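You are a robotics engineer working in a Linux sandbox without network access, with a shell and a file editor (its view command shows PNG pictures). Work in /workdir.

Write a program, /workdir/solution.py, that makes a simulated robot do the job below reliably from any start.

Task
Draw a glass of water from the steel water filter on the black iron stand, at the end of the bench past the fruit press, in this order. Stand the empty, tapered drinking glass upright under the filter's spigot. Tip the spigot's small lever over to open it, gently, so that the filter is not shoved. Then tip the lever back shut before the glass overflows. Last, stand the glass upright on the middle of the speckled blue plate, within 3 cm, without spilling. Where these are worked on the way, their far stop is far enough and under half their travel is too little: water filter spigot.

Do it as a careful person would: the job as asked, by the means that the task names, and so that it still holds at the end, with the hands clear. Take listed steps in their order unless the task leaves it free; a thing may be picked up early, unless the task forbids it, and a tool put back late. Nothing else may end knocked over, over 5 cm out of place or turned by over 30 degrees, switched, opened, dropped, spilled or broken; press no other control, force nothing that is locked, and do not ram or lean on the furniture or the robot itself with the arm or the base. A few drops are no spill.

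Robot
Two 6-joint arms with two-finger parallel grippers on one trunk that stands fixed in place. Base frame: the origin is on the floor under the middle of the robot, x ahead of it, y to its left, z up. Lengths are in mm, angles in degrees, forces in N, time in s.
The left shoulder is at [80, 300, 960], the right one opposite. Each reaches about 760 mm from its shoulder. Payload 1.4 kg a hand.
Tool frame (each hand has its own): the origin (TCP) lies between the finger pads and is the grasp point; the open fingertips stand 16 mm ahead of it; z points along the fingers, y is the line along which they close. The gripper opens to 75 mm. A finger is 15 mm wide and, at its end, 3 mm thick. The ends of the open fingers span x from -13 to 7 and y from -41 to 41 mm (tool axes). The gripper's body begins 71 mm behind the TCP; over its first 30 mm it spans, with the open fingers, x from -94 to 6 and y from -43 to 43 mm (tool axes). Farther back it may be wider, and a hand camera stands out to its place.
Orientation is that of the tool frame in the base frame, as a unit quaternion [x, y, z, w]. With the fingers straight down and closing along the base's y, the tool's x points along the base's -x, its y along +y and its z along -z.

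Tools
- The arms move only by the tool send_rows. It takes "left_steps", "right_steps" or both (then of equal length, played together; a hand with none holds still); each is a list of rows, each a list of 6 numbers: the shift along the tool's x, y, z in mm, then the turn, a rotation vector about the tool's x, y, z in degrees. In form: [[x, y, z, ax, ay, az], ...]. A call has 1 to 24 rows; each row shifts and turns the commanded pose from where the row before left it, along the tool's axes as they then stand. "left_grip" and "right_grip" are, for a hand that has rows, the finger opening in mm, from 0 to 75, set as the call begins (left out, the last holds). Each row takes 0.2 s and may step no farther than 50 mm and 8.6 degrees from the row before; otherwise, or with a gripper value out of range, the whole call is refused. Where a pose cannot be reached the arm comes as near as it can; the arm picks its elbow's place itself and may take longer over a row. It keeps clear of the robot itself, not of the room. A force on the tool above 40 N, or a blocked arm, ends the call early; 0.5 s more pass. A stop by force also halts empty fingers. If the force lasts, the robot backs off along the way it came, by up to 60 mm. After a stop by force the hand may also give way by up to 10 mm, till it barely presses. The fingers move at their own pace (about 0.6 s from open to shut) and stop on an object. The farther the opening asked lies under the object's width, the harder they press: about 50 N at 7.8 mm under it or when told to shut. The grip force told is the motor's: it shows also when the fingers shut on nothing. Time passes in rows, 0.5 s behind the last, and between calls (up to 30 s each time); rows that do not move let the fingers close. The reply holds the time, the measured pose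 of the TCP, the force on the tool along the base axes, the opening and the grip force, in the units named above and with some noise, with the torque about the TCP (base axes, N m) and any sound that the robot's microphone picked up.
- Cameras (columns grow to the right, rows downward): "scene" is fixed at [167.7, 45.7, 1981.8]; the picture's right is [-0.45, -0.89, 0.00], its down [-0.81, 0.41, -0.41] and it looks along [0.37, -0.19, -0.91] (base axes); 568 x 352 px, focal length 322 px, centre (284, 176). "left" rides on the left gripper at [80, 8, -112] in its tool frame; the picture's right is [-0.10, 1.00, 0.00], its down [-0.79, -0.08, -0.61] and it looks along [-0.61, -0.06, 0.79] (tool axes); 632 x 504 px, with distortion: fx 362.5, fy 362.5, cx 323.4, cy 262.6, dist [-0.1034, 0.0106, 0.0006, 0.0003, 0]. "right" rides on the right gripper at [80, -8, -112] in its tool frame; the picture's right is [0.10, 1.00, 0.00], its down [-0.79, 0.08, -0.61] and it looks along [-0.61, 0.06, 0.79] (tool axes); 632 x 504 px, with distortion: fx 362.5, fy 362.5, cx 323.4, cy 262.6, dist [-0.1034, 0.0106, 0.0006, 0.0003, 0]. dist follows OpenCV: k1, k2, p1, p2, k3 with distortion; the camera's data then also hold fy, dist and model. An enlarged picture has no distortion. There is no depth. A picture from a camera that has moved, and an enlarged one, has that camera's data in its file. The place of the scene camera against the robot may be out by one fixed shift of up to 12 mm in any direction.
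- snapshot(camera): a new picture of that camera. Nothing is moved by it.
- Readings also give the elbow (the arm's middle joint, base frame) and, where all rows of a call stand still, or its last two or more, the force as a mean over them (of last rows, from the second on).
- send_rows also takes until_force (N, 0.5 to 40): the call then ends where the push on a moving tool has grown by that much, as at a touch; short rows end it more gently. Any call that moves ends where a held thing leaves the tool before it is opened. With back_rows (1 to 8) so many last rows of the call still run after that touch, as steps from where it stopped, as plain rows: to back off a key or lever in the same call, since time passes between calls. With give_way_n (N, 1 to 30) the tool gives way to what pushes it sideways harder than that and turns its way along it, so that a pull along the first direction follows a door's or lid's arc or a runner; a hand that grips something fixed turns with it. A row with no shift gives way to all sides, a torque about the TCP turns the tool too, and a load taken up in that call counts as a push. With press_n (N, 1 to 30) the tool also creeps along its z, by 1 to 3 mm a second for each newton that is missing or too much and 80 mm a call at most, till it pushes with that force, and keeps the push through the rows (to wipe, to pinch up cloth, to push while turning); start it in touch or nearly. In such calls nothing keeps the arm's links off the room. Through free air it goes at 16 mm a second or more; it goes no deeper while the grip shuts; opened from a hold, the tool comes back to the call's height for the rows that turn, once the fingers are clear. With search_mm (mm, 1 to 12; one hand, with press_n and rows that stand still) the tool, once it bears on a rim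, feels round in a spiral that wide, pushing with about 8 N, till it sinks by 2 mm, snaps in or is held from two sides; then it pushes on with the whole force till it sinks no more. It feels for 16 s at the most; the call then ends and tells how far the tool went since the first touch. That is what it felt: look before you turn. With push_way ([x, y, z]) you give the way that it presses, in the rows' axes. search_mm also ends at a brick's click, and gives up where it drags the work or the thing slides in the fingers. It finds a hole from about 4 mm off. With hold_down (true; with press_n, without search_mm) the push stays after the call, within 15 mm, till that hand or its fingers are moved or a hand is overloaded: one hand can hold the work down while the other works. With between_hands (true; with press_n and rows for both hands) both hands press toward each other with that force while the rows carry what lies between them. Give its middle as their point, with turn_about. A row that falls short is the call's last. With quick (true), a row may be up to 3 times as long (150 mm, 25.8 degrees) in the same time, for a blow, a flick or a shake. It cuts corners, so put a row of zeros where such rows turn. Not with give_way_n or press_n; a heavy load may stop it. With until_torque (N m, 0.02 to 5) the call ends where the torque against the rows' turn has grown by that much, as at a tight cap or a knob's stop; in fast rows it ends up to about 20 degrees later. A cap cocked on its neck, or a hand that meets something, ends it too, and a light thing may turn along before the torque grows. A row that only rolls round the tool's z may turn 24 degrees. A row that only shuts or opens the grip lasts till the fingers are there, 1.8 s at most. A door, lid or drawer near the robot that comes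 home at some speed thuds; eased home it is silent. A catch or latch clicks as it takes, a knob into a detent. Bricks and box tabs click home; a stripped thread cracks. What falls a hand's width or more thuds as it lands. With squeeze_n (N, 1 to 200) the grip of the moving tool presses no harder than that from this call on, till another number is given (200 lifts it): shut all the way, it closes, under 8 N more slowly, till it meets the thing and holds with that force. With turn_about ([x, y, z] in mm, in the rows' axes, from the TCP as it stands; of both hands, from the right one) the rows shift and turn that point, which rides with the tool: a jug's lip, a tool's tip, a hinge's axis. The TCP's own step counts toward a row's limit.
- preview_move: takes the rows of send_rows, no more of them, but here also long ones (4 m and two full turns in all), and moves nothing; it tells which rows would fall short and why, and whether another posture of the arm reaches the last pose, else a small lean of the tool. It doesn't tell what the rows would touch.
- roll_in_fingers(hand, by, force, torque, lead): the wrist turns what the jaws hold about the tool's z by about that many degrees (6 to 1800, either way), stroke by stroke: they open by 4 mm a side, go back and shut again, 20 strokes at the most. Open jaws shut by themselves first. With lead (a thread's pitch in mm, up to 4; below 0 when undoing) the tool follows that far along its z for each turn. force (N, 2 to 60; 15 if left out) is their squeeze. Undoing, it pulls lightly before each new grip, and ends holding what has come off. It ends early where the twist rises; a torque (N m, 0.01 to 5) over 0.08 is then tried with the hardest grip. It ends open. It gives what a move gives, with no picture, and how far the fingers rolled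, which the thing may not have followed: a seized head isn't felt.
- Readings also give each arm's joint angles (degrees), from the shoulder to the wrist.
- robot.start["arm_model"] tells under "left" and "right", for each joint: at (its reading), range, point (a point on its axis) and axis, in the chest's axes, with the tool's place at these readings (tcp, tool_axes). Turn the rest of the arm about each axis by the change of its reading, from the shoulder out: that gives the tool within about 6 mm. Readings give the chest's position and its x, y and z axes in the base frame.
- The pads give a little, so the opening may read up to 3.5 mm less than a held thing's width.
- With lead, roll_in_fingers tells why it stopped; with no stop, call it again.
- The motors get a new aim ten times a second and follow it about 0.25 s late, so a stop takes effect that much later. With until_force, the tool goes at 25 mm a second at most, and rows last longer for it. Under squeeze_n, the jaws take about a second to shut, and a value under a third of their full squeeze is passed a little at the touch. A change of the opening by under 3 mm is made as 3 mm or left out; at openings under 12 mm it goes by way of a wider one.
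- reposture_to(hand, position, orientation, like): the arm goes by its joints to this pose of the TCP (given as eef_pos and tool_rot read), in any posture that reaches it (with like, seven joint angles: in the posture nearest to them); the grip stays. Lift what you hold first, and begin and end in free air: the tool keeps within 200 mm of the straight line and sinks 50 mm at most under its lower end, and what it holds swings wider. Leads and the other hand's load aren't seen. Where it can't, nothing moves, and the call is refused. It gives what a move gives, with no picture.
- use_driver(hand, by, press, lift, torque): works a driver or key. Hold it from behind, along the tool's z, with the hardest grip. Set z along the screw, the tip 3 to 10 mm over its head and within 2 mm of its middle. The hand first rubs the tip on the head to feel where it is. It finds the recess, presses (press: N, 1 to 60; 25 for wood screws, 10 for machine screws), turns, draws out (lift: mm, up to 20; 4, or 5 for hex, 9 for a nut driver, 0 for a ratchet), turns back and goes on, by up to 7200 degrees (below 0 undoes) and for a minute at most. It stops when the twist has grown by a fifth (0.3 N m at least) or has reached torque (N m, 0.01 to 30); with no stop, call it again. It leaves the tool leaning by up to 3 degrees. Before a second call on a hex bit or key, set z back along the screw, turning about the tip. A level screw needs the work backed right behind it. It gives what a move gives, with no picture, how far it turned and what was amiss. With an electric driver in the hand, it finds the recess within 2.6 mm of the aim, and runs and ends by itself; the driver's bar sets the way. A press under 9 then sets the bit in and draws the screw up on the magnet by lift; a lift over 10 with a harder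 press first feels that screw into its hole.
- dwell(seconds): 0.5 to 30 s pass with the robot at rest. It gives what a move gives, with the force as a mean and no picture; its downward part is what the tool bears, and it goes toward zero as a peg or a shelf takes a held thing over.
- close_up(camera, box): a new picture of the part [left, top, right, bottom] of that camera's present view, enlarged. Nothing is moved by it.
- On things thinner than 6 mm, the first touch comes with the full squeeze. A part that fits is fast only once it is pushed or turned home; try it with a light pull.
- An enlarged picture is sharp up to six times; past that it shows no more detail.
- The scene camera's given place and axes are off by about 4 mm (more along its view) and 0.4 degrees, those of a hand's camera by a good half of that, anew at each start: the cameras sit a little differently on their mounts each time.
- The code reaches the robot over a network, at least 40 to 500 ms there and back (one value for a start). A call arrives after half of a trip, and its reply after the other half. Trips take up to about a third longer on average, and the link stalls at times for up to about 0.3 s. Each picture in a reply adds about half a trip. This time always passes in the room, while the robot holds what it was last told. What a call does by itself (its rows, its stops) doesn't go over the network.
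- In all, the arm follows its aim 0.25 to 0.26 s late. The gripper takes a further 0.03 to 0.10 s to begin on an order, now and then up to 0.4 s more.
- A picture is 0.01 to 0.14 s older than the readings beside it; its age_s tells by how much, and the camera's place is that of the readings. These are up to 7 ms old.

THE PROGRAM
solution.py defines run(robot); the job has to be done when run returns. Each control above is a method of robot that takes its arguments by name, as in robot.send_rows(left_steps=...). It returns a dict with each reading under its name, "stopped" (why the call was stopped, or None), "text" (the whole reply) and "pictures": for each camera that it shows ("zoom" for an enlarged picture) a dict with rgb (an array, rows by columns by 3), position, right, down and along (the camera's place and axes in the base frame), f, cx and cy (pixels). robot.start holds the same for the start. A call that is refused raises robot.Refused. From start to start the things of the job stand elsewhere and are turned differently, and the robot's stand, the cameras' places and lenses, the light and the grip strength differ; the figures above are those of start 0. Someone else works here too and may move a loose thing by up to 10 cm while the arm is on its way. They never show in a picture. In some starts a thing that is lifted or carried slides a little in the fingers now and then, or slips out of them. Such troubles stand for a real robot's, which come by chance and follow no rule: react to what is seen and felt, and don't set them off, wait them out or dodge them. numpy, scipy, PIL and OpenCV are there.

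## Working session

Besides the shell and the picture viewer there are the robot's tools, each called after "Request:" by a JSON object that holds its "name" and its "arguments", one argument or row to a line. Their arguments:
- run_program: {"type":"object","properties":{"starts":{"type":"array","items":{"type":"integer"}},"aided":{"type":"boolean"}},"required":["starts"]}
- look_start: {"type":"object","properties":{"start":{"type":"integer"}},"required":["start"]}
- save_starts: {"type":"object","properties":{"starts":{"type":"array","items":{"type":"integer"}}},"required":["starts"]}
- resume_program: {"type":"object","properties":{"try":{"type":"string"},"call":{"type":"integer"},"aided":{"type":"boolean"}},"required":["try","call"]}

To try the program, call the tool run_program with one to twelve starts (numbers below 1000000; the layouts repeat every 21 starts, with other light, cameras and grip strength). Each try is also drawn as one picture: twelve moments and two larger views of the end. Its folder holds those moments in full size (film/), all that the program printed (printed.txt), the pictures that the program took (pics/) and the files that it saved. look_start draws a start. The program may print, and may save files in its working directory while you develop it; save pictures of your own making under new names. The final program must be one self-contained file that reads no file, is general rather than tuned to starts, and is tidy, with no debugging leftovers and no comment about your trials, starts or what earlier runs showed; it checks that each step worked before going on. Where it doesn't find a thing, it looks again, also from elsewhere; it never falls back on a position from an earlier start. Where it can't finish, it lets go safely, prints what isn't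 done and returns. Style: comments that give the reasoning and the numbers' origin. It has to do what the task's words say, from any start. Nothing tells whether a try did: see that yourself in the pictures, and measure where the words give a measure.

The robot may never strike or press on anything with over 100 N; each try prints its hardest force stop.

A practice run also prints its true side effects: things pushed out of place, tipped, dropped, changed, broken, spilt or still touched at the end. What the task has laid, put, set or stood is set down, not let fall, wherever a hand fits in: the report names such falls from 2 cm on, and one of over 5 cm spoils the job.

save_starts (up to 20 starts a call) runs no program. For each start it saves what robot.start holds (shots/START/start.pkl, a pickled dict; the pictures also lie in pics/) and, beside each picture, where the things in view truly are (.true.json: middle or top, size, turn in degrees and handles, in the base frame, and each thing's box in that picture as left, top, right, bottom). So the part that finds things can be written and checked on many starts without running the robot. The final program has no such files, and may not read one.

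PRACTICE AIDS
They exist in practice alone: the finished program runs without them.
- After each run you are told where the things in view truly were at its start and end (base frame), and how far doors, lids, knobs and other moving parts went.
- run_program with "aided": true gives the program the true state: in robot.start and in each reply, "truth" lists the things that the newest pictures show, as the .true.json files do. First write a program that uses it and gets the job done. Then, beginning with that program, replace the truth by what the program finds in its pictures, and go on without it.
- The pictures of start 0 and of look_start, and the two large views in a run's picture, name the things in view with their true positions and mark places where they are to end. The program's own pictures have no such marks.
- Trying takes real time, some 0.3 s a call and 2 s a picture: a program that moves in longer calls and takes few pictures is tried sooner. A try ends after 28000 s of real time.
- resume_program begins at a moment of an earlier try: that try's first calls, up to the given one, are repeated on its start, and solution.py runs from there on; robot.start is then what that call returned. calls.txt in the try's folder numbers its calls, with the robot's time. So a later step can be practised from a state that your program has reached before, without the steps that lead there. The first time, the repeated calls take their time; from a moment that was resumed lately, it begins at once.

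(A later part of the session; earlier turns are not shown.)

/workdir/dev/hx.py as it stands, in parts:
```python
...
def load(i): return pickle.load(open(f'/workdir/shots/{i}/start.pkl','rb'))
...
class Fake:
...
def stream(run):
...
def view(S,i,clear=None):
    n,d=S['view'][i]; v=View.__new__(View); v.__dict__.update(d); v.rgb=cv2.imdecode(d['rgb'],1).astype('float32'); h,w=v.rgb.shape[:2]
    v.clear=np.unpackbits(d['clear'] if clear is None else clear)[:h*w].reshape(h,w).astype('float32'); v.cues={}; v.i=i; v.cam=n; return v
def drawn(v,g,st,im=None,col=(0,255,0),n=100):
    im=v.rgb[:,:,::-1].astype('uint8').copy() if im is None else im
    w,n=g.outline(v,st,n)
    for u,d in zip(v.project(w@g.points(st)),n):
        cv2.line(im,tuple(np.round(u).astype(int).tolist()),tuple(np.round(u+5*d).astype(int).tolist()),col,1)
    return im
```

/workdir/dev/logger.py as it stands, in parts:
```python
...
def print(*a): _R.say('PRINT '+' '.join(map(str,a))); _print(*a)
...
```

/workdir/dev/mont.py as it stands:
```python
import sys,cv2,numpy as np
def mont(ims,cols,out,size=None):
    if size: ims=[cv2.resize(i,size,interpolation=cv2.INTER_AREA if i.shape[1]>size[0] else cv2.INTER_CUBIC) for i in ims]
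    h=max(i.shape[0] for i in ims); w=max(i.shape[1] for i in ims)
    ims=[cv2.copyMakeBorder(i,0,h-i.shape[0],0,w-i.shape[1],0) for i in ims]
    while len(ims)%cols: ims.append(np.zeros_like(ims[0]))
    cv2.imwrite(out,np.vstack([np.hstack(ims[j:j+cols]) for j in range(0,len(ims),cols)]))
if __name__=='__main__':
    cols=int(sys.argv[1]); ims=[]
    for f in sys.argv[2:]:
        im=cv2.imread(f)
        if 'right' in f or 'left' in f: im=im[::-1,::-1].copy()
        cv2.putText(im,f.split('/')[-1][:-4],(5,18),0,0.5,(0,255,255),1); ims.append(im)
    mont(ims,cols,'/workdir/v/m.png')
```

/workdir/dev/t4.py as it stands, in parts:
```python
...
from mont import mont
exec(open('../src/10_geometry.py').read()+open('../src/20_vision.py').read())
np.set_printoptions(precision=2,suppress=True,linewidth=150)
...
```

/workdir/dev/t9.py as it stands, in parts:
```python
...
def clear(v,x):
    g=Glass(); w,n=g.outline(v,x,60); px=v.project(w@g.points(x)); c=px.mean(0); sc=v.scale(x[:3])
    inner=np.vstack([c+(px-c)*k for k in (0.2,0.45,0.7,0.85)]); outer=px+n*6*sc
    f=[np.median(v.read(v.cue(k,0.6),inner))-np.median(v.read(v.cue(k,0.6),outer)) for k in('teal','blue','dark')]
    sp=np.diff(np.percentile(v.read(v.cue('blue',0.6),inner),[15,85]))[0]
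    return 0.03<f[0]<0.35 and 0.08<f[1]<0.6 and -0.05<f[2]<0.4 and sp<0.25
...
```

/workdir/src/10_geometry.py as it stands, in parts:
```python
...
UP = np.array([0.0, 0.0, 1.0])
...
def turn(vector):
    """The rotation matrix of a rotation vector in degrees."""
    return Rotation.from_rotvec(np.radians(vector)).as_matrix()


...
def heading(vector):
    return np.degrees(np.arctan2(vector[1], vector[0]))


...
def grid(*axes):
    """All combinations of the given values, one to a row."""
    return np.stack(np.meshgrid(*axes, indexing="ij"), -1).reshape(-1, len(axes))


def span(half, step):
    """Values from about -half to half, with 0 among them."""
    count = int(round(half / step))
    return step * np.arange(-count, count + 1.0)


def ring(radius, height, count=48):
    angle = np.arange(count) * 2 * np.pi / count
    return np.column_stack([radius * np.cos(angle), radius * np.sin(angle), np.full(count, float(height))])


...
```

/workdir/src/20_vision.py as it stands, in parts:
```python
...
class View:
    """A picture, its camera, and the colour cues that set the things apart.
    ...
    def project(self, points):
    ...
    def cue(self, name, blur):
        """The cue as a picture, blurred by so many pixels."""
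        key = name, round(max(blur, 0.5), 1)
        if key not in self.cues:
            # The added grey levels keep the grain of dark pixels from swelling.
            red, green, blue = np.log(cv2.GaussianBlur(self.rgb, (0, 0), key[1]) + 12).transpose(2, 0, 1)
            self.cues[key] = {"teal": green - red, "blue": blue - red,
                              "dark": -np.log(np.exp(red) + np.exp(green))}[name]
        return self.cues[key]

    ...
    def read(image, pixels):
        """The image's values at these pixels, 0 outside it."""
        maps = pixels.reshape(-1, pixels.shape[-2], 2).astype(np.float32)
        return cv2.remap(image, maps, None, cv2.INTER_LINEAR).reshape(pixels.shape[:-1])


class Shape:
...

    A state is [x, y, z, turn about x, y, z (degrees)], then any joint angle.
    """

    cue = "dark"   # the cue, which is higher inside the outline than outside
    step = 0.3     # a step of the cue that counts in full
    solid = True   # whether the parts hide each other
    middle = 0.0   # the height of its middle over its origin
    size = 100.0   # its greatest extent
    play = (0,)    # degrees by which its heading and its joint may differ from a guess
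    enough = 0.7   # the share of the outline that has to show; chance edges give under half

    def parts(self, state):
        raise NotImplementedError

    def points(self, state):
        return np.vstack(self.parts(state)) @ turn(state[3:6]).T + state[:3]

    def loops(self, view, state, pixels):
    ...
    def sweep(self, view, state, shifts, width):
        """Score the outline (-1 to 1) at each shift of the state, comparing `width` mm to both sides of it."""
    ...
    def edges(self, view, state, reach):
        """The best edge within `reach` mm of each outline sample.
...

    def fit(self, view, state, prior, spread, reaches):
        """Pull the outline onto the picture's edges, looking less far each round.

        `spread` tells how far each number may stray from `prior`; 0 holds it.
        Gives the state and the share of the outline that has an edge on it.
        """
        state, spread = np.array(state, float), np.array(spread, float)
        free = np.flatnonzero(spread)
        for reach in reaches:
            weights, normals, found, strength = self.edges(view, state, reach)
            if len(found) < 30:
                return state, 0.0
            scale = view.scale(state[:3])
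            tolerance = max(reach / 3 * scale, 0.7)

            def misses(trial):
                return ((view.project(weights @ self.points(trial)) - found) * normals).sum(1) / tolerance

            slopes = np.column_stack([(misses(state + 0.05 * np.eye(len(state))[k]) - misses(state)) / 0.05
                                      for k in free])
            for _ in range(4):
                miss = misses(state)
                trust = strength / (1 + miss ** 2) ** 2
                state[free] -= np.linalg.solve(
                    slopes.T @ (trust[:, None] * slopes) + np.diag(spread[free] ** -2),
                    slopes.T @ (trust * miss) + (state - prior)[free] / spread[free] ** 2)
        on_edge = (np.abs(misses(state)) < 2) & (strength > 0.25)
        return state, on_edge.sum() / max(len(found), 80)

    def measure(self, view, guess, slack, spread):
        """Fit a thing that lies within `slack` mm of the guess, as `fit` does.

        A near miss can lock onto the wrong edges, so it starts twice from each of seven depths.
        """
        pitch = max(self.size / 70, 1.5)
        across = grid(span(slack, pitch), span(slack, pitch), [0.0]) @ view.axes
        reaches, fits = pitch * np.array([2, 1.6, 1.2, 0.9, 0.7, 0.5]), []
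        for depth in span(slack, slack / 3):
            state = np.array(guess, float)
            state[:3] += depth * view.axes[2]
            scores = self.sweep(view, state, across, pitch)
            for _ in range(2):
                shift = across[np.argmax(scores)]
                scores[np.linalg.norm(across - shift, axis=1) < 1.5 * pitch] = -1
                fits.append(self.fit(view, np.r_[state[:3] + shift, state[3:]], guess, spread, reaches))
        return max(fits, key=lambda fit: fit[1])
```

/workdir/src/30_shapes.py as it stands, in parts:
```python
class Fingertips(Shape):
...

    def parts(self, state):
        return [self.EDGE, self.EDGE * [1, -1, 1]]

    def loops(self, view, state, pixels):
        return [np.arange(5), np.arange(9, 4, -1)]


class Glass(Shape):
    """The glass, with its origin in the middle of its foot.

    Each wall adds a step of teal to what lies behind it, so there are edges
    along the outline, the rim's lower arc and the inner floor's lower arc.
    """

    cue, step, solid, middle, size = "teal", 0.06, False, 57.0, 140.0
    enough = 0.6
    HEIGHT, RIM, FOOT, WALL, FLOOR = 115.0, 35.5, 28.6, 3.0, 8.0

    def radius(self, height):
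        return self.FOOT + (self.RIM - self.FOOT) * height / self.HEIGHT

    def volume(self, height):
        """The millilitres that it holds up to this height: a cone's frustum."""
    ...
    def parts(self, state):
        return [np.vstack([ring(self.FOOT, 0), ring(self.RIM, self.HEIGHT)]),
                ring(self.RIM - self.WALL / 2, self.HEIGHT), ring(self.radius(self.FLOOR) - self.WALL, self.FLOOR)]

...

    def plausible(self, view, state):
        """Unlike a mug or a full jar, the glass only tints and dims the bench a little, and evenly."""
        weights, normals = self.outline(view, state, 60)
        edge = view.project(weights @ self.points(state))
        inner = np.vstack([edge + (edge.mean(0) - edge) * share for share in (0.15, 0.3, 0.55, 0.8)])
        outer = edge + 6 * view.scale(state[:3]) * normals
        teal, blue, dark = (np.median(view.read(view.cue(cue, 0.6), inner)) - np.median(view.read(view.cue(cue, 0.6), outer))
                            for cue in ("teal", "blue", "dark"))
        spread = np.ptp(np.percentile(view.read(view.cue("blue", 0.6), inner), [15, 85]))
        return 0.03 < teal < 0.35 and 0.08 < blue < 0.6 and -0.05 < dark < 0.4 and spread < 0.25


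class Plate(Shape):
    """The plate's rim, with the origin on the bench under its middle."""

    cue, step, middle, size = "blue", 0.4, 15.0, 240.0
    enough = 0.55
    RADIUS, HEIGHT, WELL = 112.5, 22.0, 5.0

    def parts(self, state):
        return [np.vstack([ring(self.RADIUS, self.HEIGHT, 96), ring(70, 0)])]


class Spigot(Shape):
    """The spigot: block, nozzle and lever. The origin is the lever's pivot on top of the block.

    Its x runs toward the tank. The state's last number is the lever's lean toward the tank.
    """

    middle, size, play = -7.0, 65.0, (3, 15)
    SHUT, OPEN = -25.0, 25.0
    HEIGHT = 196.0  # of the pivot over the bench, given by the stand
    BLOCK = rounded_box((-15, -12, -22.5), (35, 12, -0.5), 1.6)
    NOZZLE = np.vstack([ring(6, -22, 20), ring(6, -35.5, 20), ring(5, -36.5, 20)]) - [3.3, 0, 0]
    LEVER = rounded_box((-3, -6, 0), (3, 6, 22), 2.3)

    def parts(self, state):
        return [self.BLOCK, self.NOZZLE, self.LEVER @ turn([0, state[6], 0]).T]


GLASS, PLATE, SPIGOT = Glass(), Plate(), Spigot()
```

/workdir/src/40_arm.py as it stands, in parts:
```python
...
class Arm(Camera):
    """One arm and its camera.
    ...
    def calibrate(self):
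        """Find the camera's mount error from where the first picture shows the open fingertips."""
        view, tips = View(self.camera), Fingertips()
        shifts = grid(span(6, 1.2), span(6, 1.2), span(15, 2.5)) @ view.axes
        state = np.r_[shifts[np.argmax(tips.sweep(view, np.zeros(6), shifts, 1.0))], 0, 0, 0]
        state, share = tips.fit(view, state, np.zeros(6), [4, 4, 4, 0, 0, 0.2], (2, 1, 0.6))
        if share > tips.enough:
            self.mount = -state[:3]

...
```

View /workdir/v/m.png

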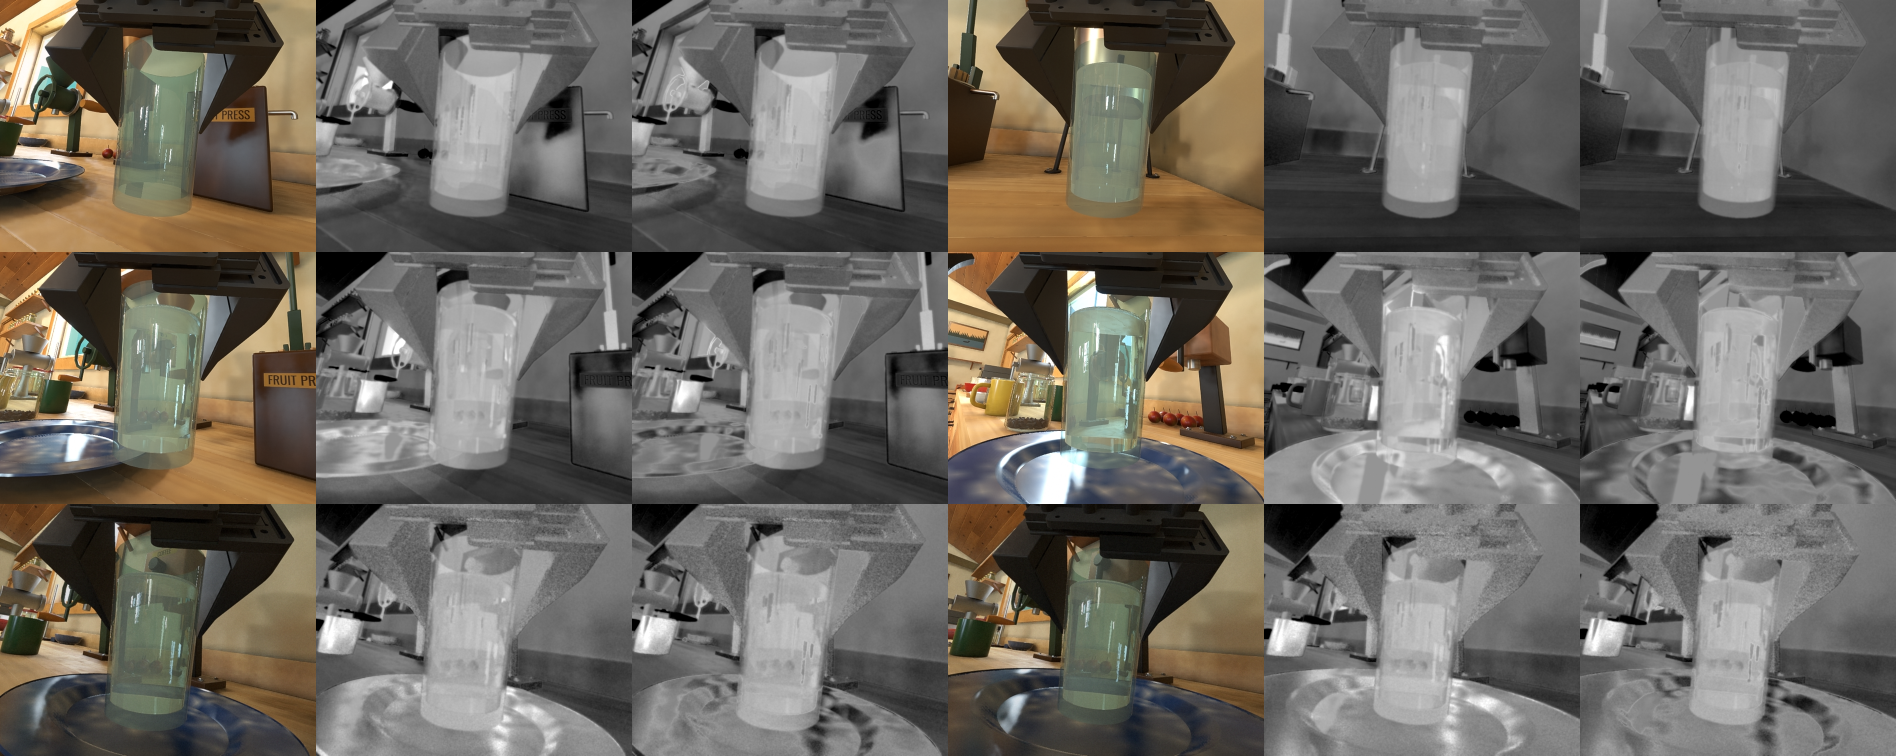

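View /workdir/v/top.png

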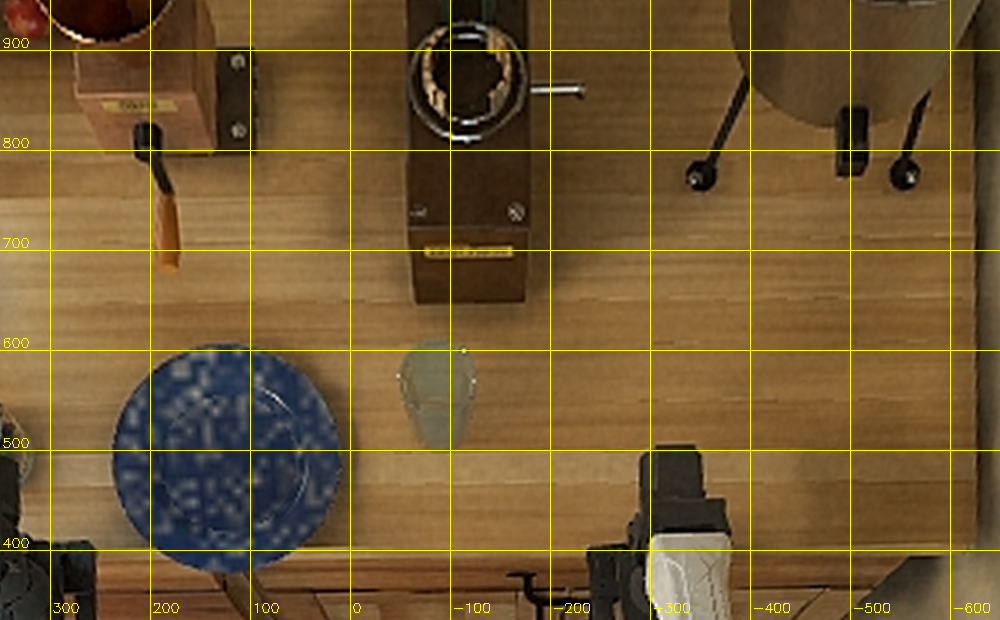

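```bash
cd /workdir && python - <<'E'
s=open('src/20_vision.py').read()
s=s.replace('{"teal": green - red, "blue"','{"teal": green - np.maximum(red, blue), "blue"')
open('src/20_vision.py','w').write(s)
E
cd dev && cat > t23.py <<'E'
from hx import *
run='019_start4'; V=pickle.load(open(f'/workdir/runs/{run}/views.pkl','rb')); fits=pickle.load(open(f'/workdir/runs/{run}/fits.pkl','rb')); ims=[]
for i in (48,49,60,73,74,87):
    n,d=V[i]; v=View.__new__(View); v.__dict__.update(d); v.rgb=v.rgb.astype('float32'); v.clear=v.clear.astype('float32'); v.cues={}
    st,q=[(f[2],f[3]) for f in fits if f[0]==i][0]
    ims.append(cv2.resize(drawn(v,GLASS,st)[::-1,::-1],(474,378)))
    for sl in (20,):
        print(i,st,round(q,2),GLASS.measure(v,np.r_[st[:3],0,0,0],sl,[sl,sl,sl,3,3,0]),GLASS.measure(v,np.r_[st[:3],0,0,0],40,[40,40,40,3,3,0]))
mont(ims,3,'/workdir/v/m.png')
E
python t23.py
```

```text
48 [ 714.9 -484.6  895.6    0.5    4.2    0. ] 0.71 (array([ 714.9, -484.6,  895.6,    0.5,    4.2,    0. ]), np.float64(0.7125)) (array([ 714.8, -484.6,  895.6,    0.5,    4.3,    0. ]), np.float64(0.71875))
49 [ 713.9 -461.4  932.7   -2.8   -1.7    0. ] 0.72 (array([ 709.5, -454.3,  933.4,   -1.4,   -1.1,    0. ]), np.float64(0.7375)) (array([ 729.8, -489.2,  934.6,   -0.4,    0.6,    0. ]), np.float64(0.70625))
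60 [ 699.4 -428.1  893.2    2.9    1.3    0. ] 0.82 (array([ 699.4, -428. ,  893.2,    2.9,    1.3,    0. ]), np.float64(0.825)) (array([ 699.4, -428. ,  893.2,    2.9,    1.3,    0. ]), np.float64(0.825))
73 [ 731.6 -469.9  890.6    3.1    1.3    0. ] 0.84 (array([ 731.6, -469.9,  890.6,    3.1,    1.2,    0. ]), np.float64(0.84375)) (array([ 731.6, -469.9,  890.6,    3.1,    1.2,    0. ]), np.float64(0.84375))
74 [ 732.1 -489.9  934.5    0.    -0.1    0. ] 0.82 (array([ 732.3, -490.1,  934.5,    0. ,   -0.1,    0. ]), np.float64(0.825)) (array([ 733. , -491. ,  934.5,    0. ,   -0.1,    0. ]), np.float64(0.84375))
87 [ 733.9 -493.6  934.1   -0.1    0.1    0. ] 0.77 (array([ 731.1, -490.2,  934.1,   -0.1,    0.2,    0. ]), np.float64(0.7625)) (array([ 701.5, -446.3,  934.2,   -0.2,    0.4,    0. ]), np.float64(0.8375))
```

View /workdir/v/m.png

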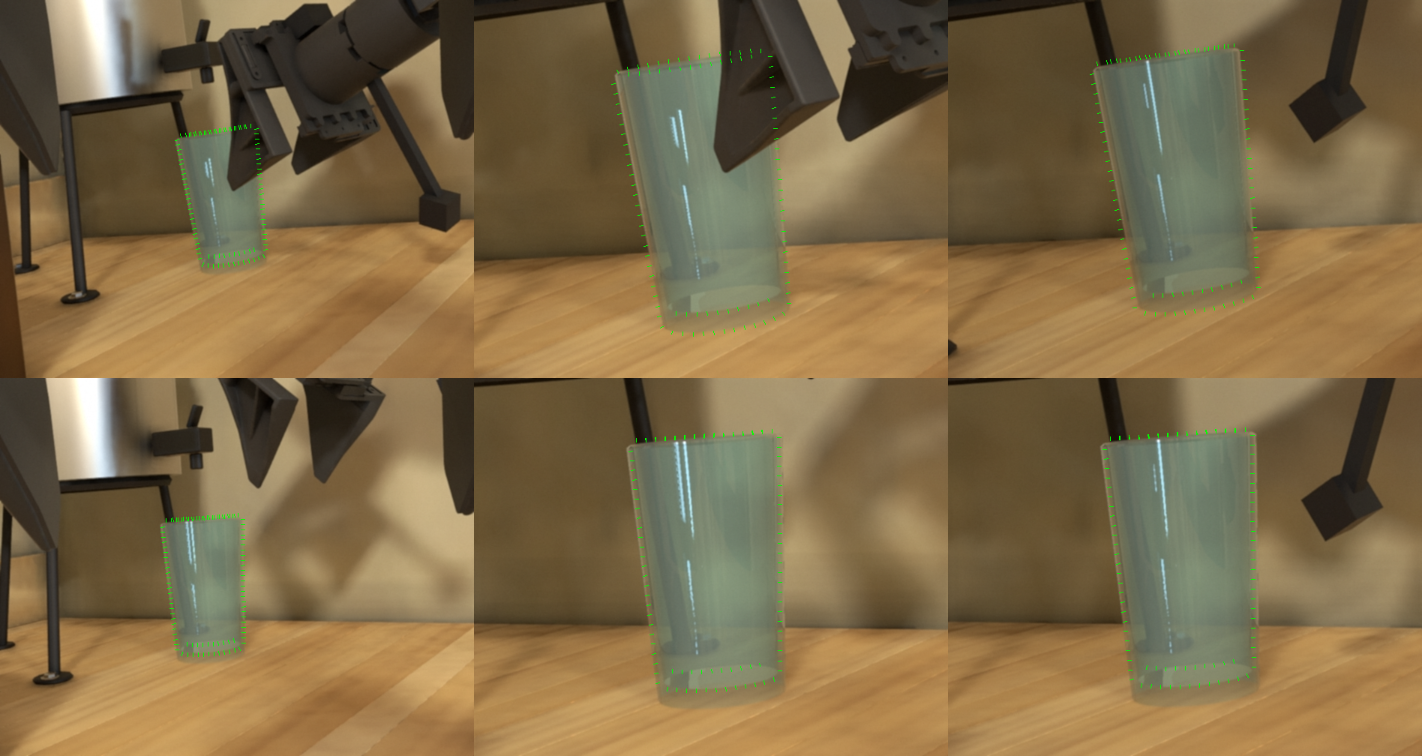

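```bash
cd /workdir && cp -r src old/src_v2 && python - <<'E'
def sub(path,old,new):
    s=open(path).read(); assert s.count(old)==1,(path,old,s.count(old)); open(path,'w').write(s.replace(old,new))
V='src/20_vision.py'
s=open(V).read(); i=s.index('    def measure(self')
open(V,'w').write(s[:i]+'''    def best_fit(self, view, starts, shifts, spread):
        """The best of several fits, for a near miss can lock onto the wrong edges.

        Each start is tried at the two shifts at which its outline scores highest.
        """
        fits = []
        for start in starts:
            scores = self.sweep(view, start, shifts, self.pitch)
            for _ in range(2):
                shift = shifts[np.argmax(scores)]
                scores[np.linalg.norm(shifts - shift, axis=1) < 1.5 * self.pitch] = -1
                fits.append(self.fit(view, np.r_[start[:3] + shift, start[3:]], spread))
        return max(fits, key=lambda fit: fit[1])

    def measure(self, view, guess, slack, spread):
        """Fit a thing that lies within `slack` mm of the guess, from seven depths along the view."""
        starts = [np.r_[guess[:3] + depth * view.axes[2], guess[3:]] for depth in span(slack, slack / 3)]
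        across = grid(span(slack, self.pitch), span(slack, self.pitch), [0.0]) @ view.axes
        return self.best_fit(view, starts, across, spread)

''')
sub(V,'''    def fit(self, view, state, prior, spread, reaches):
        """Pull the outline onto the picture's edges, looking less far each round.

        `spread` tells how far each number may stray from `prior`; 0 holds it.
        Gives the state and the share of the outline that has an edge on it.
        """
        state, spread = np.array(state, float), np.array(spread, float)
        free = np.flatnonzero(spread)
        for reach in reaches:
''','''    def fit(self, view, prior, spread):
        """Pull the outline onto the picture's edges, looking less far each round.

        `spread` tells how far each number may stray from `prior`; 0 holds it.
        Gives the state and the share of the outline that has an edge on it.
        """
        state, spread = np.array(prior, float), np.array(spread, float)
        free = np.flatnonzero(spread)
        for reach in self.pitch * np.array([2, 1.6, 1.2, 0.9, 0.7, 0.5]):
''')
sub(V,'''    size = 100.0   # its greatest extent
''','''    size = 100.0   # its greatest extent
    pitch = 1.0    # the step in which it is sought from near by; a fit closes a gap of twice that
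''')
H='src/30_shapes.py'
sub(H,'cue, step, solid, middle, size = "teal", 0.06, False, 57.0, 140.0','cue, step, solid, middle, size, pitch = "teal", 0.06, False, 57.0, 140.0, 2.0')
sub(H,'cue, step, middle, size = "blue", 0.4, 15.0, 240.0','cue, step, middle, size, pitch = "blue", 0.4, 15.0, 240.0, 3.4')
sub(H,'middle, size, play = -7.0, 65.0, (3, 15)','middle, size, pitch, play = -7.0, 65.0, 1.5, (3, 15)')
sub(H,'''    def plausible(self''','''    def measure_held(self, view, state, pinch, axle):
        """Fit the glass between two pads, which press along `axle` through the point `pinch`.

        It can only have slid down, as far as its rim, or swung about that line.
        Staying as it was is far likelier, so any other fit has to be clearly better.
        """
        spread = [3, 3, 4, 3, 3, 0]
        same = self.fit(view, state, spread)
        starts = [np.r_[pinch + turn(swing * axle) @ (state[:3] - pinch), state[3:] + swing * axle] for swing in span(20, 10)]
        shifts = grid(span(6, 2), np.arange(-46, 1, 2)) @ np.array([np.cross(axle, UP), UP])
        other = self.best_fit(view, starts, shifts, spread)
        return other if other[1] > same[1] + 0.08 else same

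    def plausible(self''')
A='src/40_arm.py'
sub(A,'tips.fit(view, state, np.zeros(6), [4, 4, 4, 0, 0, 0.2], (2, 1, 0.6))','tips.fit(view, state, [4, 4, 4, 0, 0, 0.2])')
E
cd dev && cat > t24.py <<'E'
from hx import *
import time
# calibration as before?
for i in range(0,21,3):
    a=Arm(Fake(load(i)),'right'); a.calibrate(); print(i,a.mount,end='; ')
print()
def held_cases(run):
    if run.startswith('019') or run.startswith('018'):
        V=pickle.load(open(f'/workdir/runs/{run}/views.pkl','rb')); fits=pickle.load(open(f'/workdir/runs/{run}/fits.pkl','rb')); log=pickle.load(open(f'/workdir/runs/{run}/log.pkl','rb')); calls={i:l[1] for i,l in enumerate(log)}
        def vw(i):
            n,d=V[i]; v=View.__new__(View); v.__dict__.update(d); v.rgb=v.rgb.astype('float32'); v.clear=v.clear.astype('float32'); v.cues={}; return v
    else:
        S=stream(run); fits=S['fit']; calls=S['call']; vw=lambda i:view(S,i)
    w=75; ref=None
    for i in sorted(calls):
        c=calls[i]
        if 'right_grip_width' in c: w=c['right_grip_width']
        if not 55<w<72: ref=None; continue
        f=[f for f in fits if f[0]==i and f[1]=='Glass']
        if not f: continue
        v=vw(i); C=Rotation.from_matrix(np.array([[0.10,1.0,0],[-0.79,0.08,-0.61],[-0.61,0.06,0.79]])).as_matrix()
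        axes=v.axes.T@C; place=v.origin-axes@[80,-8,-112]
        if ref is None: st=f[0][2]; ref=axes.T@(st[:3]-place),axes.T@turn(st[3:6])@UP
        g=np.r_[place+axes@ref[0],np.degrees(np.cross(UP,axes@ref[1]))]
        t=time.time(); st,q=GLASS.measure_held(v,g,place,axes[:,1]); t=time.time()-t
        print(f'{i}: q {q:.2f} (was {f[0][3]:.2f}) d {st[:5]-g[:5]} w {w}')
for r in sys.argv[1:]: print(r); held_cases(r)
ref=None
for n in (26,31,39,47,55,62):
    j=json.load(open(f'/workdir/runs/019_start2/pics/{n:03d}_zoom.json')); j['rgb']=cv2.imread(f'/workdir/runs/019_start2/pics/{n:03d}_zoom.png')[:,:,::-1]
    v=View(j); C=Rotation.from_matrix(np.array([[0.10,1.0,0],[-0.79,0.08,-0.61],[-0.61,0.06,0.79]])).as_matrix()
    axes=v.axes.T@C; place=v.origin-axes@[80,-8,-112]
    if ref is None: st=np.array([526.3,-78.1,926.8,7.6,-0.8,0]); ref=axes.T@(st[:3]-place),axes.T@turn(st[3:6])@UP
    g=np.r_[place+axes@ref[0],np.degrees(np.cross(UP,axes@ref[1]))]
    t=time.time(); st,q=GLASS.measure_held(v,g,place,axes[:,1]); print(n,q,st[:5]-g[:5],time.time()-t)
E
python t24.py 018_start5 020_start2 020_start17
```

```text
0 [-5.8  0.6  6.2]; 3 [-0.7  2.5  0.7]; 6 [-5.6 -0.2  8.2]; 9 [ 2.7 -0.8  0.4]; 12 [ 0.7 -0.5  2.3]; 15 [-1.6  0.2  1.1]; 18 [2.1 1.5 2. ]; 
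018_start5
24: q 0.92 (was 0.92) d [-0.1  0.   0.1 -0.1 -0. ] w 64.4
28: q 0.89 (was 0.89) d [ 0.2  0.   0.1 -0.  -0.1] w 64.4
32: q 0.94 (was 0.94) d [ 0.   0.1  0.1  0.  -0.1] w 64.1
35: q 0.97 (was 0.97) d [-0.2  0.2  0.1  0.1 -0. ] w 64.1
37: q 0.99 (was 0.99) d [ 0.2  0.   0.  -0.  -0.2] w 64.1
94: q 0.84 (was 0.84) d [-0.  0. -0.  0. -0.] w 64.8
100: q 0.82 (was 0.82) d [ 1.  -0.3 -0.1 -0.2 -0.6] w 64.8
102: q 0.77 (was 0.78) d [ 0.8 -0.2 -0.2  0.   0.1] w 64.8
104: q 0.82 (was 0.82) d [ 0.9  1.  -0.2  0.9  0. ] w 64.8
106: q 0.80 (was 0.80) d [ 0.8  1.3 -0.3  0.7  0.2] w 64.8
109: q 0.80 (was 0.80) d [-0.7  0.4 -0.3 -0.2  1.3] w 64.8
113: q 0.68 (was 0.65) d [-1.4 -0.  -0.2 -0.   1.5] w 64.8
115: q 0.74 (was 0.46) d [ 2.2  3.1 -0.3  1.9 -1.1] w 64.8
118: q 0.72 (was 0.59) d [ 1.6  2.6 -1.2  0.6  0.8] w 64.8
121: q 0.63 (was 0.69) d [ 0.6  2.2 -1.4  0.1  2.2] w 64.4
020_start2
20: q 0.90 (was 0.90) d [-0. -0. -0. -0.  0.] w 67.1
24: q 0.94 (was 0.96) d [ 0.5  0.  -0.  -0.  -0.3] w 67.1
26: q 0.96 (was 0.96) d [-0.2 -0.4  0.  -0.3 -0. ] w 67.1
29: q 0.88 (was 0.88) d [-2.1 -0.8  0.3 -0.4  0.9] w 67.1
31: q 0.99 (was 0.99) d [-2.2 -3.4  0.6 -2.2  1.3] w 65.9
33: q 0.90 (was 0.90) d [-2.6 -3.4  0.6 -2.2  1.4] w 65.9
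80: q 0.77 (was 0.77) d [-0.  0.  0. -0.  0.] w 67.1
86: q 0.80 (was 0.80) d [ 4.1 -2.2  0.1 -1.  -2.2] w 66.9
89: q 0.74 (was 0.74) d [ 4.  -1.9  0.  -0.4 -2.6] w 66.9
91: q 0.75 (was 0.77) d [ 3.9  0.1 -0.   0.6 -1.9] w 66.9
93: q 0.72 (was 0.72) d [ 7.5  2.2 -2.6 -0.  -0.4] w 66.9
95: q 0.71 (was 0.74) d [ 5.5  1.9 -0.1  1.3 -3.1] w 66.9
99: q 0.72 (was 0.60) d [ 3.9  2.2  0.1  1.6 -2.1] w 66.9
101: q 0.56 (was 0.60) d [ 1.7  0.3  0.5 -0.5  0.4] w 65.2
104: q 0.55 (was 0.60) d [ 5.4  2.5 -0.4 -0.  -1.3] w 65.2
107: q 0.54 (was 0.54) d [10.5  8.5  0.9  7.2 -6.2] w 65.2
020_start17
21: q 0.94 (was 0.94) d [-0.1  0.   0.   0.   0. ] w 66.7
24: q 0.86 (was 0.91) d [-1.7  0.7  0.3  0.3  0.6] w 66.7
27: q 0.90 (was 0.90) d [-1.7  0.2  0.3  0.2  0.5] w 66.7
30: q 0.96 (was 0.96) d [-2.2 -0.2  0.3  0.1  0.7] w 66.7
32: q 0.99 (was 0.99) d [-2.6 -0.1  0.4  0.1  0.9] w 66.7
34: q 0.97 (was 0.97) d [-2.6 -0.1  0.4  0.1  0.9] w 66.7
85: q 0.85 (was 0.85) d [-0.  -0.  -0.  -0.   0.1] w 67.7
90: q 0.91 (was 0.91) d [ 5.1 -0.9 -0.1 -0.3 -2.6] w 67.7
93: q 0.90 (was 0.91) d [ 5.6 -0.9 -0.3 -0.4 -2.9] w 67.7
95: q 0.88 (was 0.88) d [ 5.8  0.8 -0.5  0.4 -3. ] w 67.7
97: q 0.91 (was 0.93) d [ 4.1  1.9 -0.   0.9 -2.3] w 67.7
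99: q 0.89 (was 0.91) d [ 3.1  1.5  0.2  0.7 -1.8] w 67.7
103: q 0.74 (was 0.79) d [ 2.2  1.7  0.3  0.9 -1.3] w 67.7
105: q 0.75 (was 0.65) d [ 1.5  2.   0.4  1.1 -1. ] w 67.7
108: q 0.76 (was 0.75) d [ 1.7  2.2  0.4  1.3 -1. ] w 67.7
111: q 0.71 (was 0.59) d [ 1.4  1.9  0.7  1.  -1. ] w 67.7
26 0.75625 [ 0.   0.2 -0.   0.3  0. ] 0.3694875240325928
31 0.84375 [ 0.3  1.4  0.1  1.1 -0. ] 0.37084484100341797
39 0.5370370370370371 [-22.9  -2.7 -29.9  -3.5  18.3] 0.37562060356140137
47 0.6578947368421053 [ -2.2   5.7 -29.8   1.6   0.7] 0.38068580627441406
55 0.7669172932330827 [-27.1  12.4 -19.1   8.2  18.8] 0.3880431652069092
62 0.803030303030303 [-29.   13.  -19.5   8.3  19.5] 0.38895297050476074
```

```bash
cd /workdir/dev && cat > t25.py <<'E'
from hx import *
S=stream('020_start2'); ims=[]
f80=[f for f in S['fit'] if f[0]==80][0][2]
C=Rotation.from_matrix(np.array([[0.10,1.0,0],[-0.79,0.08,-0.61],[-0.61,0.06,0.79]])).as_matrix()
ref=None
for i in (80,93,101,107):
    v=view(S,i); axes=v.axes.T@C; place=v.origin-axes@[80,-8,-112]
    if ref is None: st=f80; ref=axes.T@(st[:3]-place),axes.T@turn(st[3:6])@UP
    g=np.r_[place+axes@ref[0],np.degrees(np.cross(UP,axes@ref[1]))]
    st,q=GLASS.measure_held(v,g,place,axes[:,1])
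    w,n,found,s=GLASS.edges(v,st,1.0)
    a=v.rgb[:,:,::-1].astype('uint8').copy(); b=cv2.cvtColor(np.clip((v.cue('teal',0.7)+0.3)*500,0,255).astype('uint8'),cv2.COLOR_GRAY2BGR)
    for u,k in zip(v.project(w@GLASS.points(st)),s):
        cv2.circle(b,tuple(np.round(u).astype(int).tolist()),1,(0,255,0) if k>0.25 else (0,0,255),-1)
    u=v.project(st[:3]+57*UP).astype(int)
    for x in (a,b): ims.append(cv2.resize(x[::-1,::-1][40:480,632-u[0]-120:632-u[0]+120],None,fx=1.9,fy=1.9,interpolation=cv2.INTER_CUBIC))
mont(ims,4,'/workdir/v/m.png')
E
python t25.py
```

```text
(no output)
```

View /workdir/v/m.png

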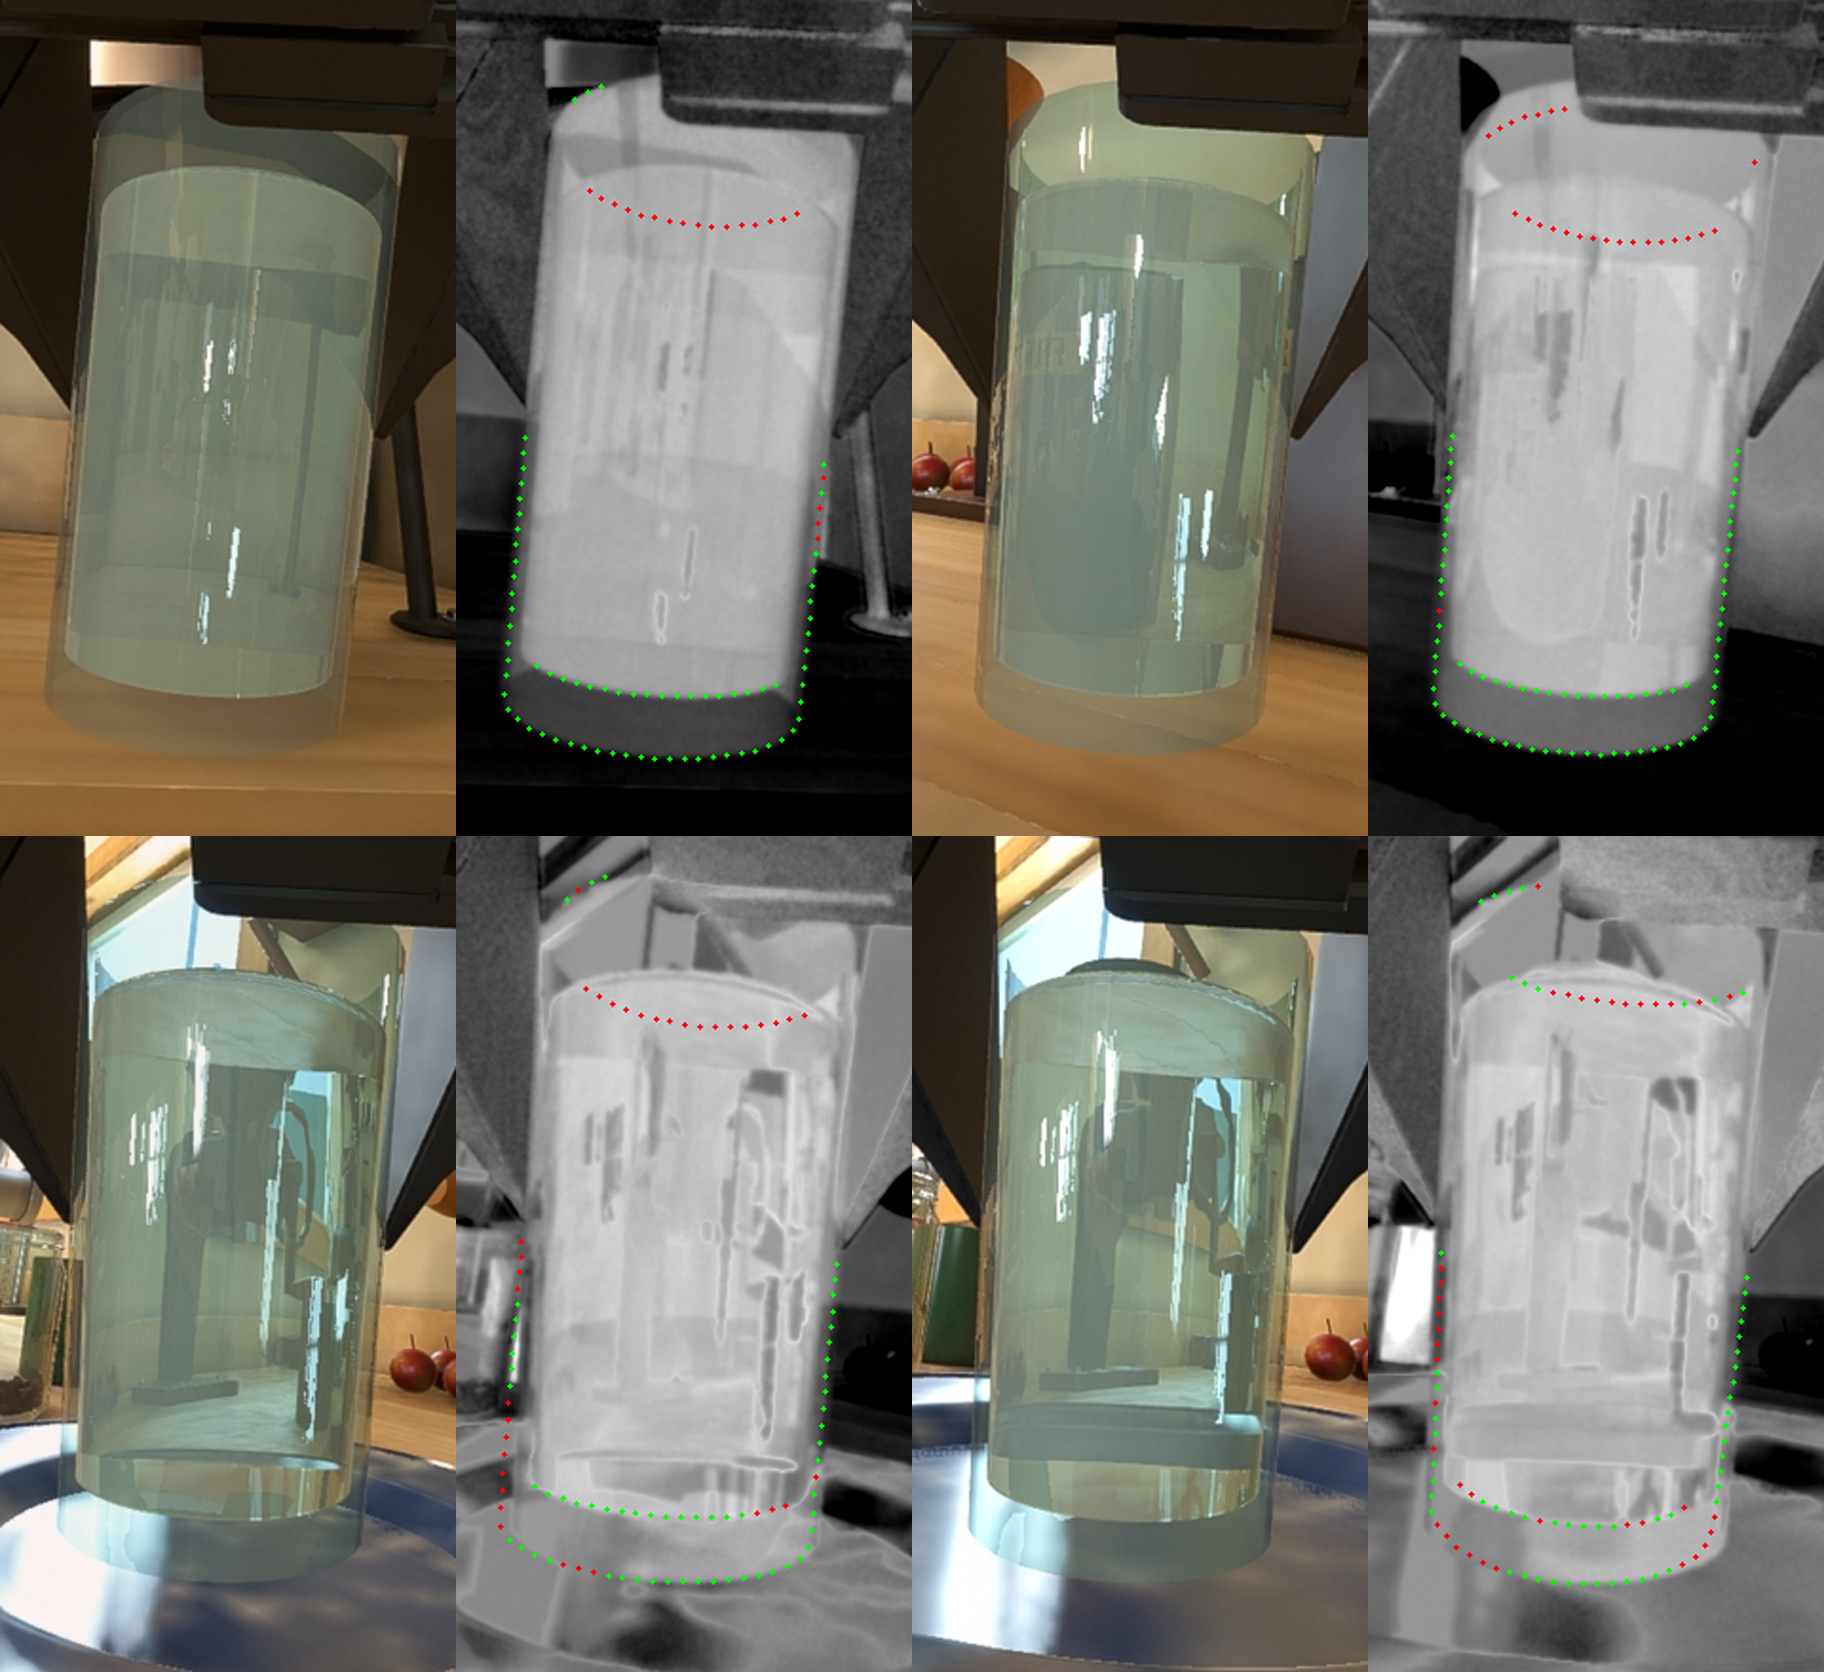

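```bash
cd /workdir && python - <<'E'
def sub(path,old,new):
    s=open(path).read(); assert s.count(old)==1,(path,old,s.count(old)); open(path,'w').write(s.replace(old,new))
H='src/30_shapes.py'
s=open(H).read(); i=s.index('    def parts(self, state):\n        return [np.vstack([ring(self.FOOT, 0)'); j=s.index('    def measure_held')
open(H,'w').write(s[:i]+'''    def parts(self, state):
        bore = [ring(self.radius(height) - self.WALL, height) for height in (self.FLOOR, 0.75 * self.HEIGHT)]
        return [np.vstack([ring(self.FOOT, 0), ring(self.RIM, self.HEIGHT)]), np.vstack(bore),
                ring(self.RIM - self.WALL / 2, self.HEIGHT)]

    def loops(self, view, state, pixels):
        """The vertices are five rings of 48: foot, rim, inner floor, upper bore, rim again."""
        outline, bore, _ = super().loops(view, state, pixels)
        eye = turn(state[3:6]).T @ (view.origin - state[:3])
        if eye[2] > 1.5 * np.hypot(*eye[:2]):  # from steeply above, the inner edges merge with the outline
            return [outline]
        floor = bore[:-1] < 144
        bore = np.roll(bore[:-1], -np.argmax(~floor & np.roll(floor, -1)))[:floor.sum() + 2]
        near = int(round(heading(eye) / 7.5)) + np.arange(-8, 9)
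        return [outline, bore, 192 + (near if eye[2] > self.HEIGHT else near[::-1] + 24) % 48]

'''+s[j:])
E
cd dev && cat > t26.py <<'E'
from hx import *
import time
wall=float(sys.argv[1]); Glass.WALL=wall
for run in sys.argv[2:]:
    S=stream(run); w=75
    for i,n,st,q,guess,slack,spread,clear in S['fit']:
        if n!='Glass': continue
        v=view(S,i,clear); st2,q2=GLASS.measure(v,guess,slack,spread)
        d=st2[:3]-st[:3]
        print(f'{i}{v.cam[0]} {q:.2f}>{q2:.2f} z{d@v.axes[2]:+.0f}',end=' | ')
    print()
E
python t26.py 3 020_start2 020_start17; python t26.py 3.4 020_start2;  python t24.py 020_start2 | tail -23
```

```text
12r 0.93>0.81 z+0 | 14r 0.93>0.81 z-0 | 16r 0.86>0.81 z+0 | 18r 0.93>0.84 z+0 | 20r 0.90>0.89 z+1 | 24r 0.96>0.86 z+1 | 26r 0.96>0.95 z+0 | 29r 0.88>0.84 z+0 | 31r 0.99>0.89 z+0 | 33r 0.90>0.86 z+0 | 40l 0.81>0.73 z-53 | 41l 0.73>0.69 z+1 | 42r 0.98>0.89 z+0 | 51l 0.78>0.80 z-0 | 72r 0.98>0.99 z-0 | 74r 0.91>0.94 z-0 | 76r 0.86>0.91 z-0 | 78r 0.83>0.84 z-1 | 80r 0.77>0.82 z-1 | 86r 0.80>0.84 z-1 | 89r 0.74>0.70 z+0 | 91r 0.77>0.77 z-0 | 93r 0.72>0.71 z-2 | 95r 0.74>0.70 z-0 | 99r 0.60>0.70 z-16 | 101r 0.60>0.64 z+1 | 104r 0.60>0.64 z+1 | 107r 0.54>0.55 z+3 | 114r 0.81>0.70 z-1 | 
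12r 0.88>0.80 z+0 | 14r 0.92>0.89 z+0 | 16r 0.91>0.86 z+0 | 19r 0.87>0.85 z+0 | 21r 0.94>0.90 z-1 | 24r 0.91>0.87 z-0 | 27r 0.90>0.87 z+0 | 30r 0.96>0.96 z+0 | 32r 0.99>0.92 z+0 | 34r 0.97>0.92 z+0 | 43l 0.76>0.77 z+0 | 44l 0.82>0.83 z-0 | 45r 0.94>0.92 z+0 | 53l 0.87>0.88 z+0 | 76r 0.96>0.93 z-0 | 78r 0.95>0.90 z+0 | 81r 0.98>0.90 z-0 | 83r 0.89>0.82 z-1 | 85r 0.85>0.86 z-1 | 90r 0.91>0.89 z+0 | 93r 0.91>0.93 z-1 | 95r 0.88>0.89 z-0 | 97r 0.93>0.87 z-2 | 99r 0.91>0.79 z-0 | 103r 0.79>0.76 z+0 | 105r 0.65>0.72 z-6 | 108r 0.75>0.83 z+2 | 111r 0.59>0.77 z-11 | 118r 0.80>0.69 z+1 | 
12r 0.93>0.85 z-0 | 14r 0.93>0.87 z-0 | 16r 0.86>0.86 z+0 | 18r 0.93>0.88 z-0 | 20r 0.90>0.91 z+1 | 24r 0.96>0.93 z+0 | 26r 0.96>0.94 z-1 | 29r 0.88>0.88 z+1 | 31r 0.99>0.95 z-0 | 33r 0.90>0.88 z-0 | 40l 0.81>0.68 z-53 | 41l 0.73>0.67 z+0 | 42r 0.98>0.95 z-0 | 51l 0.78>0.78 z+0 | 72r 0.98>0.92 z-0 | 74r 0.91>0.91 z-1 | 76r 0.86>0.85 z-2 | 78r 0.83>0.71 z-1 | 80r 0.77>0.68 z-1 | 86r 0.80>0.74 z-1 | 89r 0.74>0.78 z-1 | 91r 0.77>0.73 z+0 | 93r 0.72>0.64 z-4 | 95r 0.74>0.70 z+0 | 99r 0.60>0.55 z-11 | 101r 0.60>0.61 z-0 | 104r 0.60>0.59 z+4 | 107r 0.54>0.48 z+3 | 114r 0.81>0.66 z-0 | 
020_start2
20: q 0.88 (was 0.90) d [ 0.9  0.1 -0.1  0.  -0.4] w 67.1
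24: q 0.86 (was 0.96) d [ 1.1  0.2 -0.1  0.  -0.6] w 67.1
26: q 0.95 (was 0.96) d [-0.1 -0.5  0.  -0.4 -0.1] w 67.1
29: q 0.83 (was 0.88) d [-1.9 -1.   0.2 -0.5  0.8] w 67.1
31: q 0.89 (was 0.99) d [-2.2 -3.6  0.6 -2.4  1.3] w 65.9
33: q 0.89 (was 0.90) d [-1.3 -3.5  0.4 -2.2  0.9] w 65.9
80: q 0.80 (was 0.77) d [-0.6  0.3 -0.  -0.   0.7] w 67.1
86: q 0.84 (was 0.80) d [ 3.5 -2.   0.  -1.1 -1.6] w 66.9
89: q 0.70 (was 0.74) d [ 4.2 -2.  -0.2 -1.  -2.2] w 66.9
91: q 0.78 (was 0.77) d [ 3.  -0.9 -0.1 -0.7 -1.1] w 66.9
93: q 0.71 (was 0.72) d [ 6.4  2.  -2.2  0.  -0.2] w 66.9
95: q 0.71 (was 0.74) d [ 8.   2.4 -2.5  0.1 -0.2] w 66.9
99: q 0.70 (was 0.60) d [ 4.2  2.4 -0.8  0.5 -0.8] w 66.9
101: q 0.68 (was 0.60) d [ 2.8 -1.1  0.9 -1.5 -2.1] w 65.2
104: q 0.55 (was 0.60) d [ 3.8 -0.3  0.5 -1.3 -2.4] w 65.2
107: q 0.50 (was 0.54) d [ 4.4  0.3  0.  -1.7 -1.9] w 65.2
26 0.7018633540372671 [ 0.3  0.7  0.   0.6 -0.1] 0.4126474857330322
31 0.7888198757763976 [ 0.8  1.6  0.1  1.2 -0.3] 0.4205043315887451
39 0.3875 [ 3.1  1.7 -1.   1.4 -3.4] 0.43416452407836914
47 0.5504587155963303 [-29.9   7.7 -35.    2.7  16.6] 0.4253969192504883
55 0.6642857142857143 [-29.9  11.7 -18.7   7.5  19.9] 0.4024930000305176
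62 0.7666666666666667 [-31.2  12.7 -24.6   5.8  16.8] 0.37127113342285156
```

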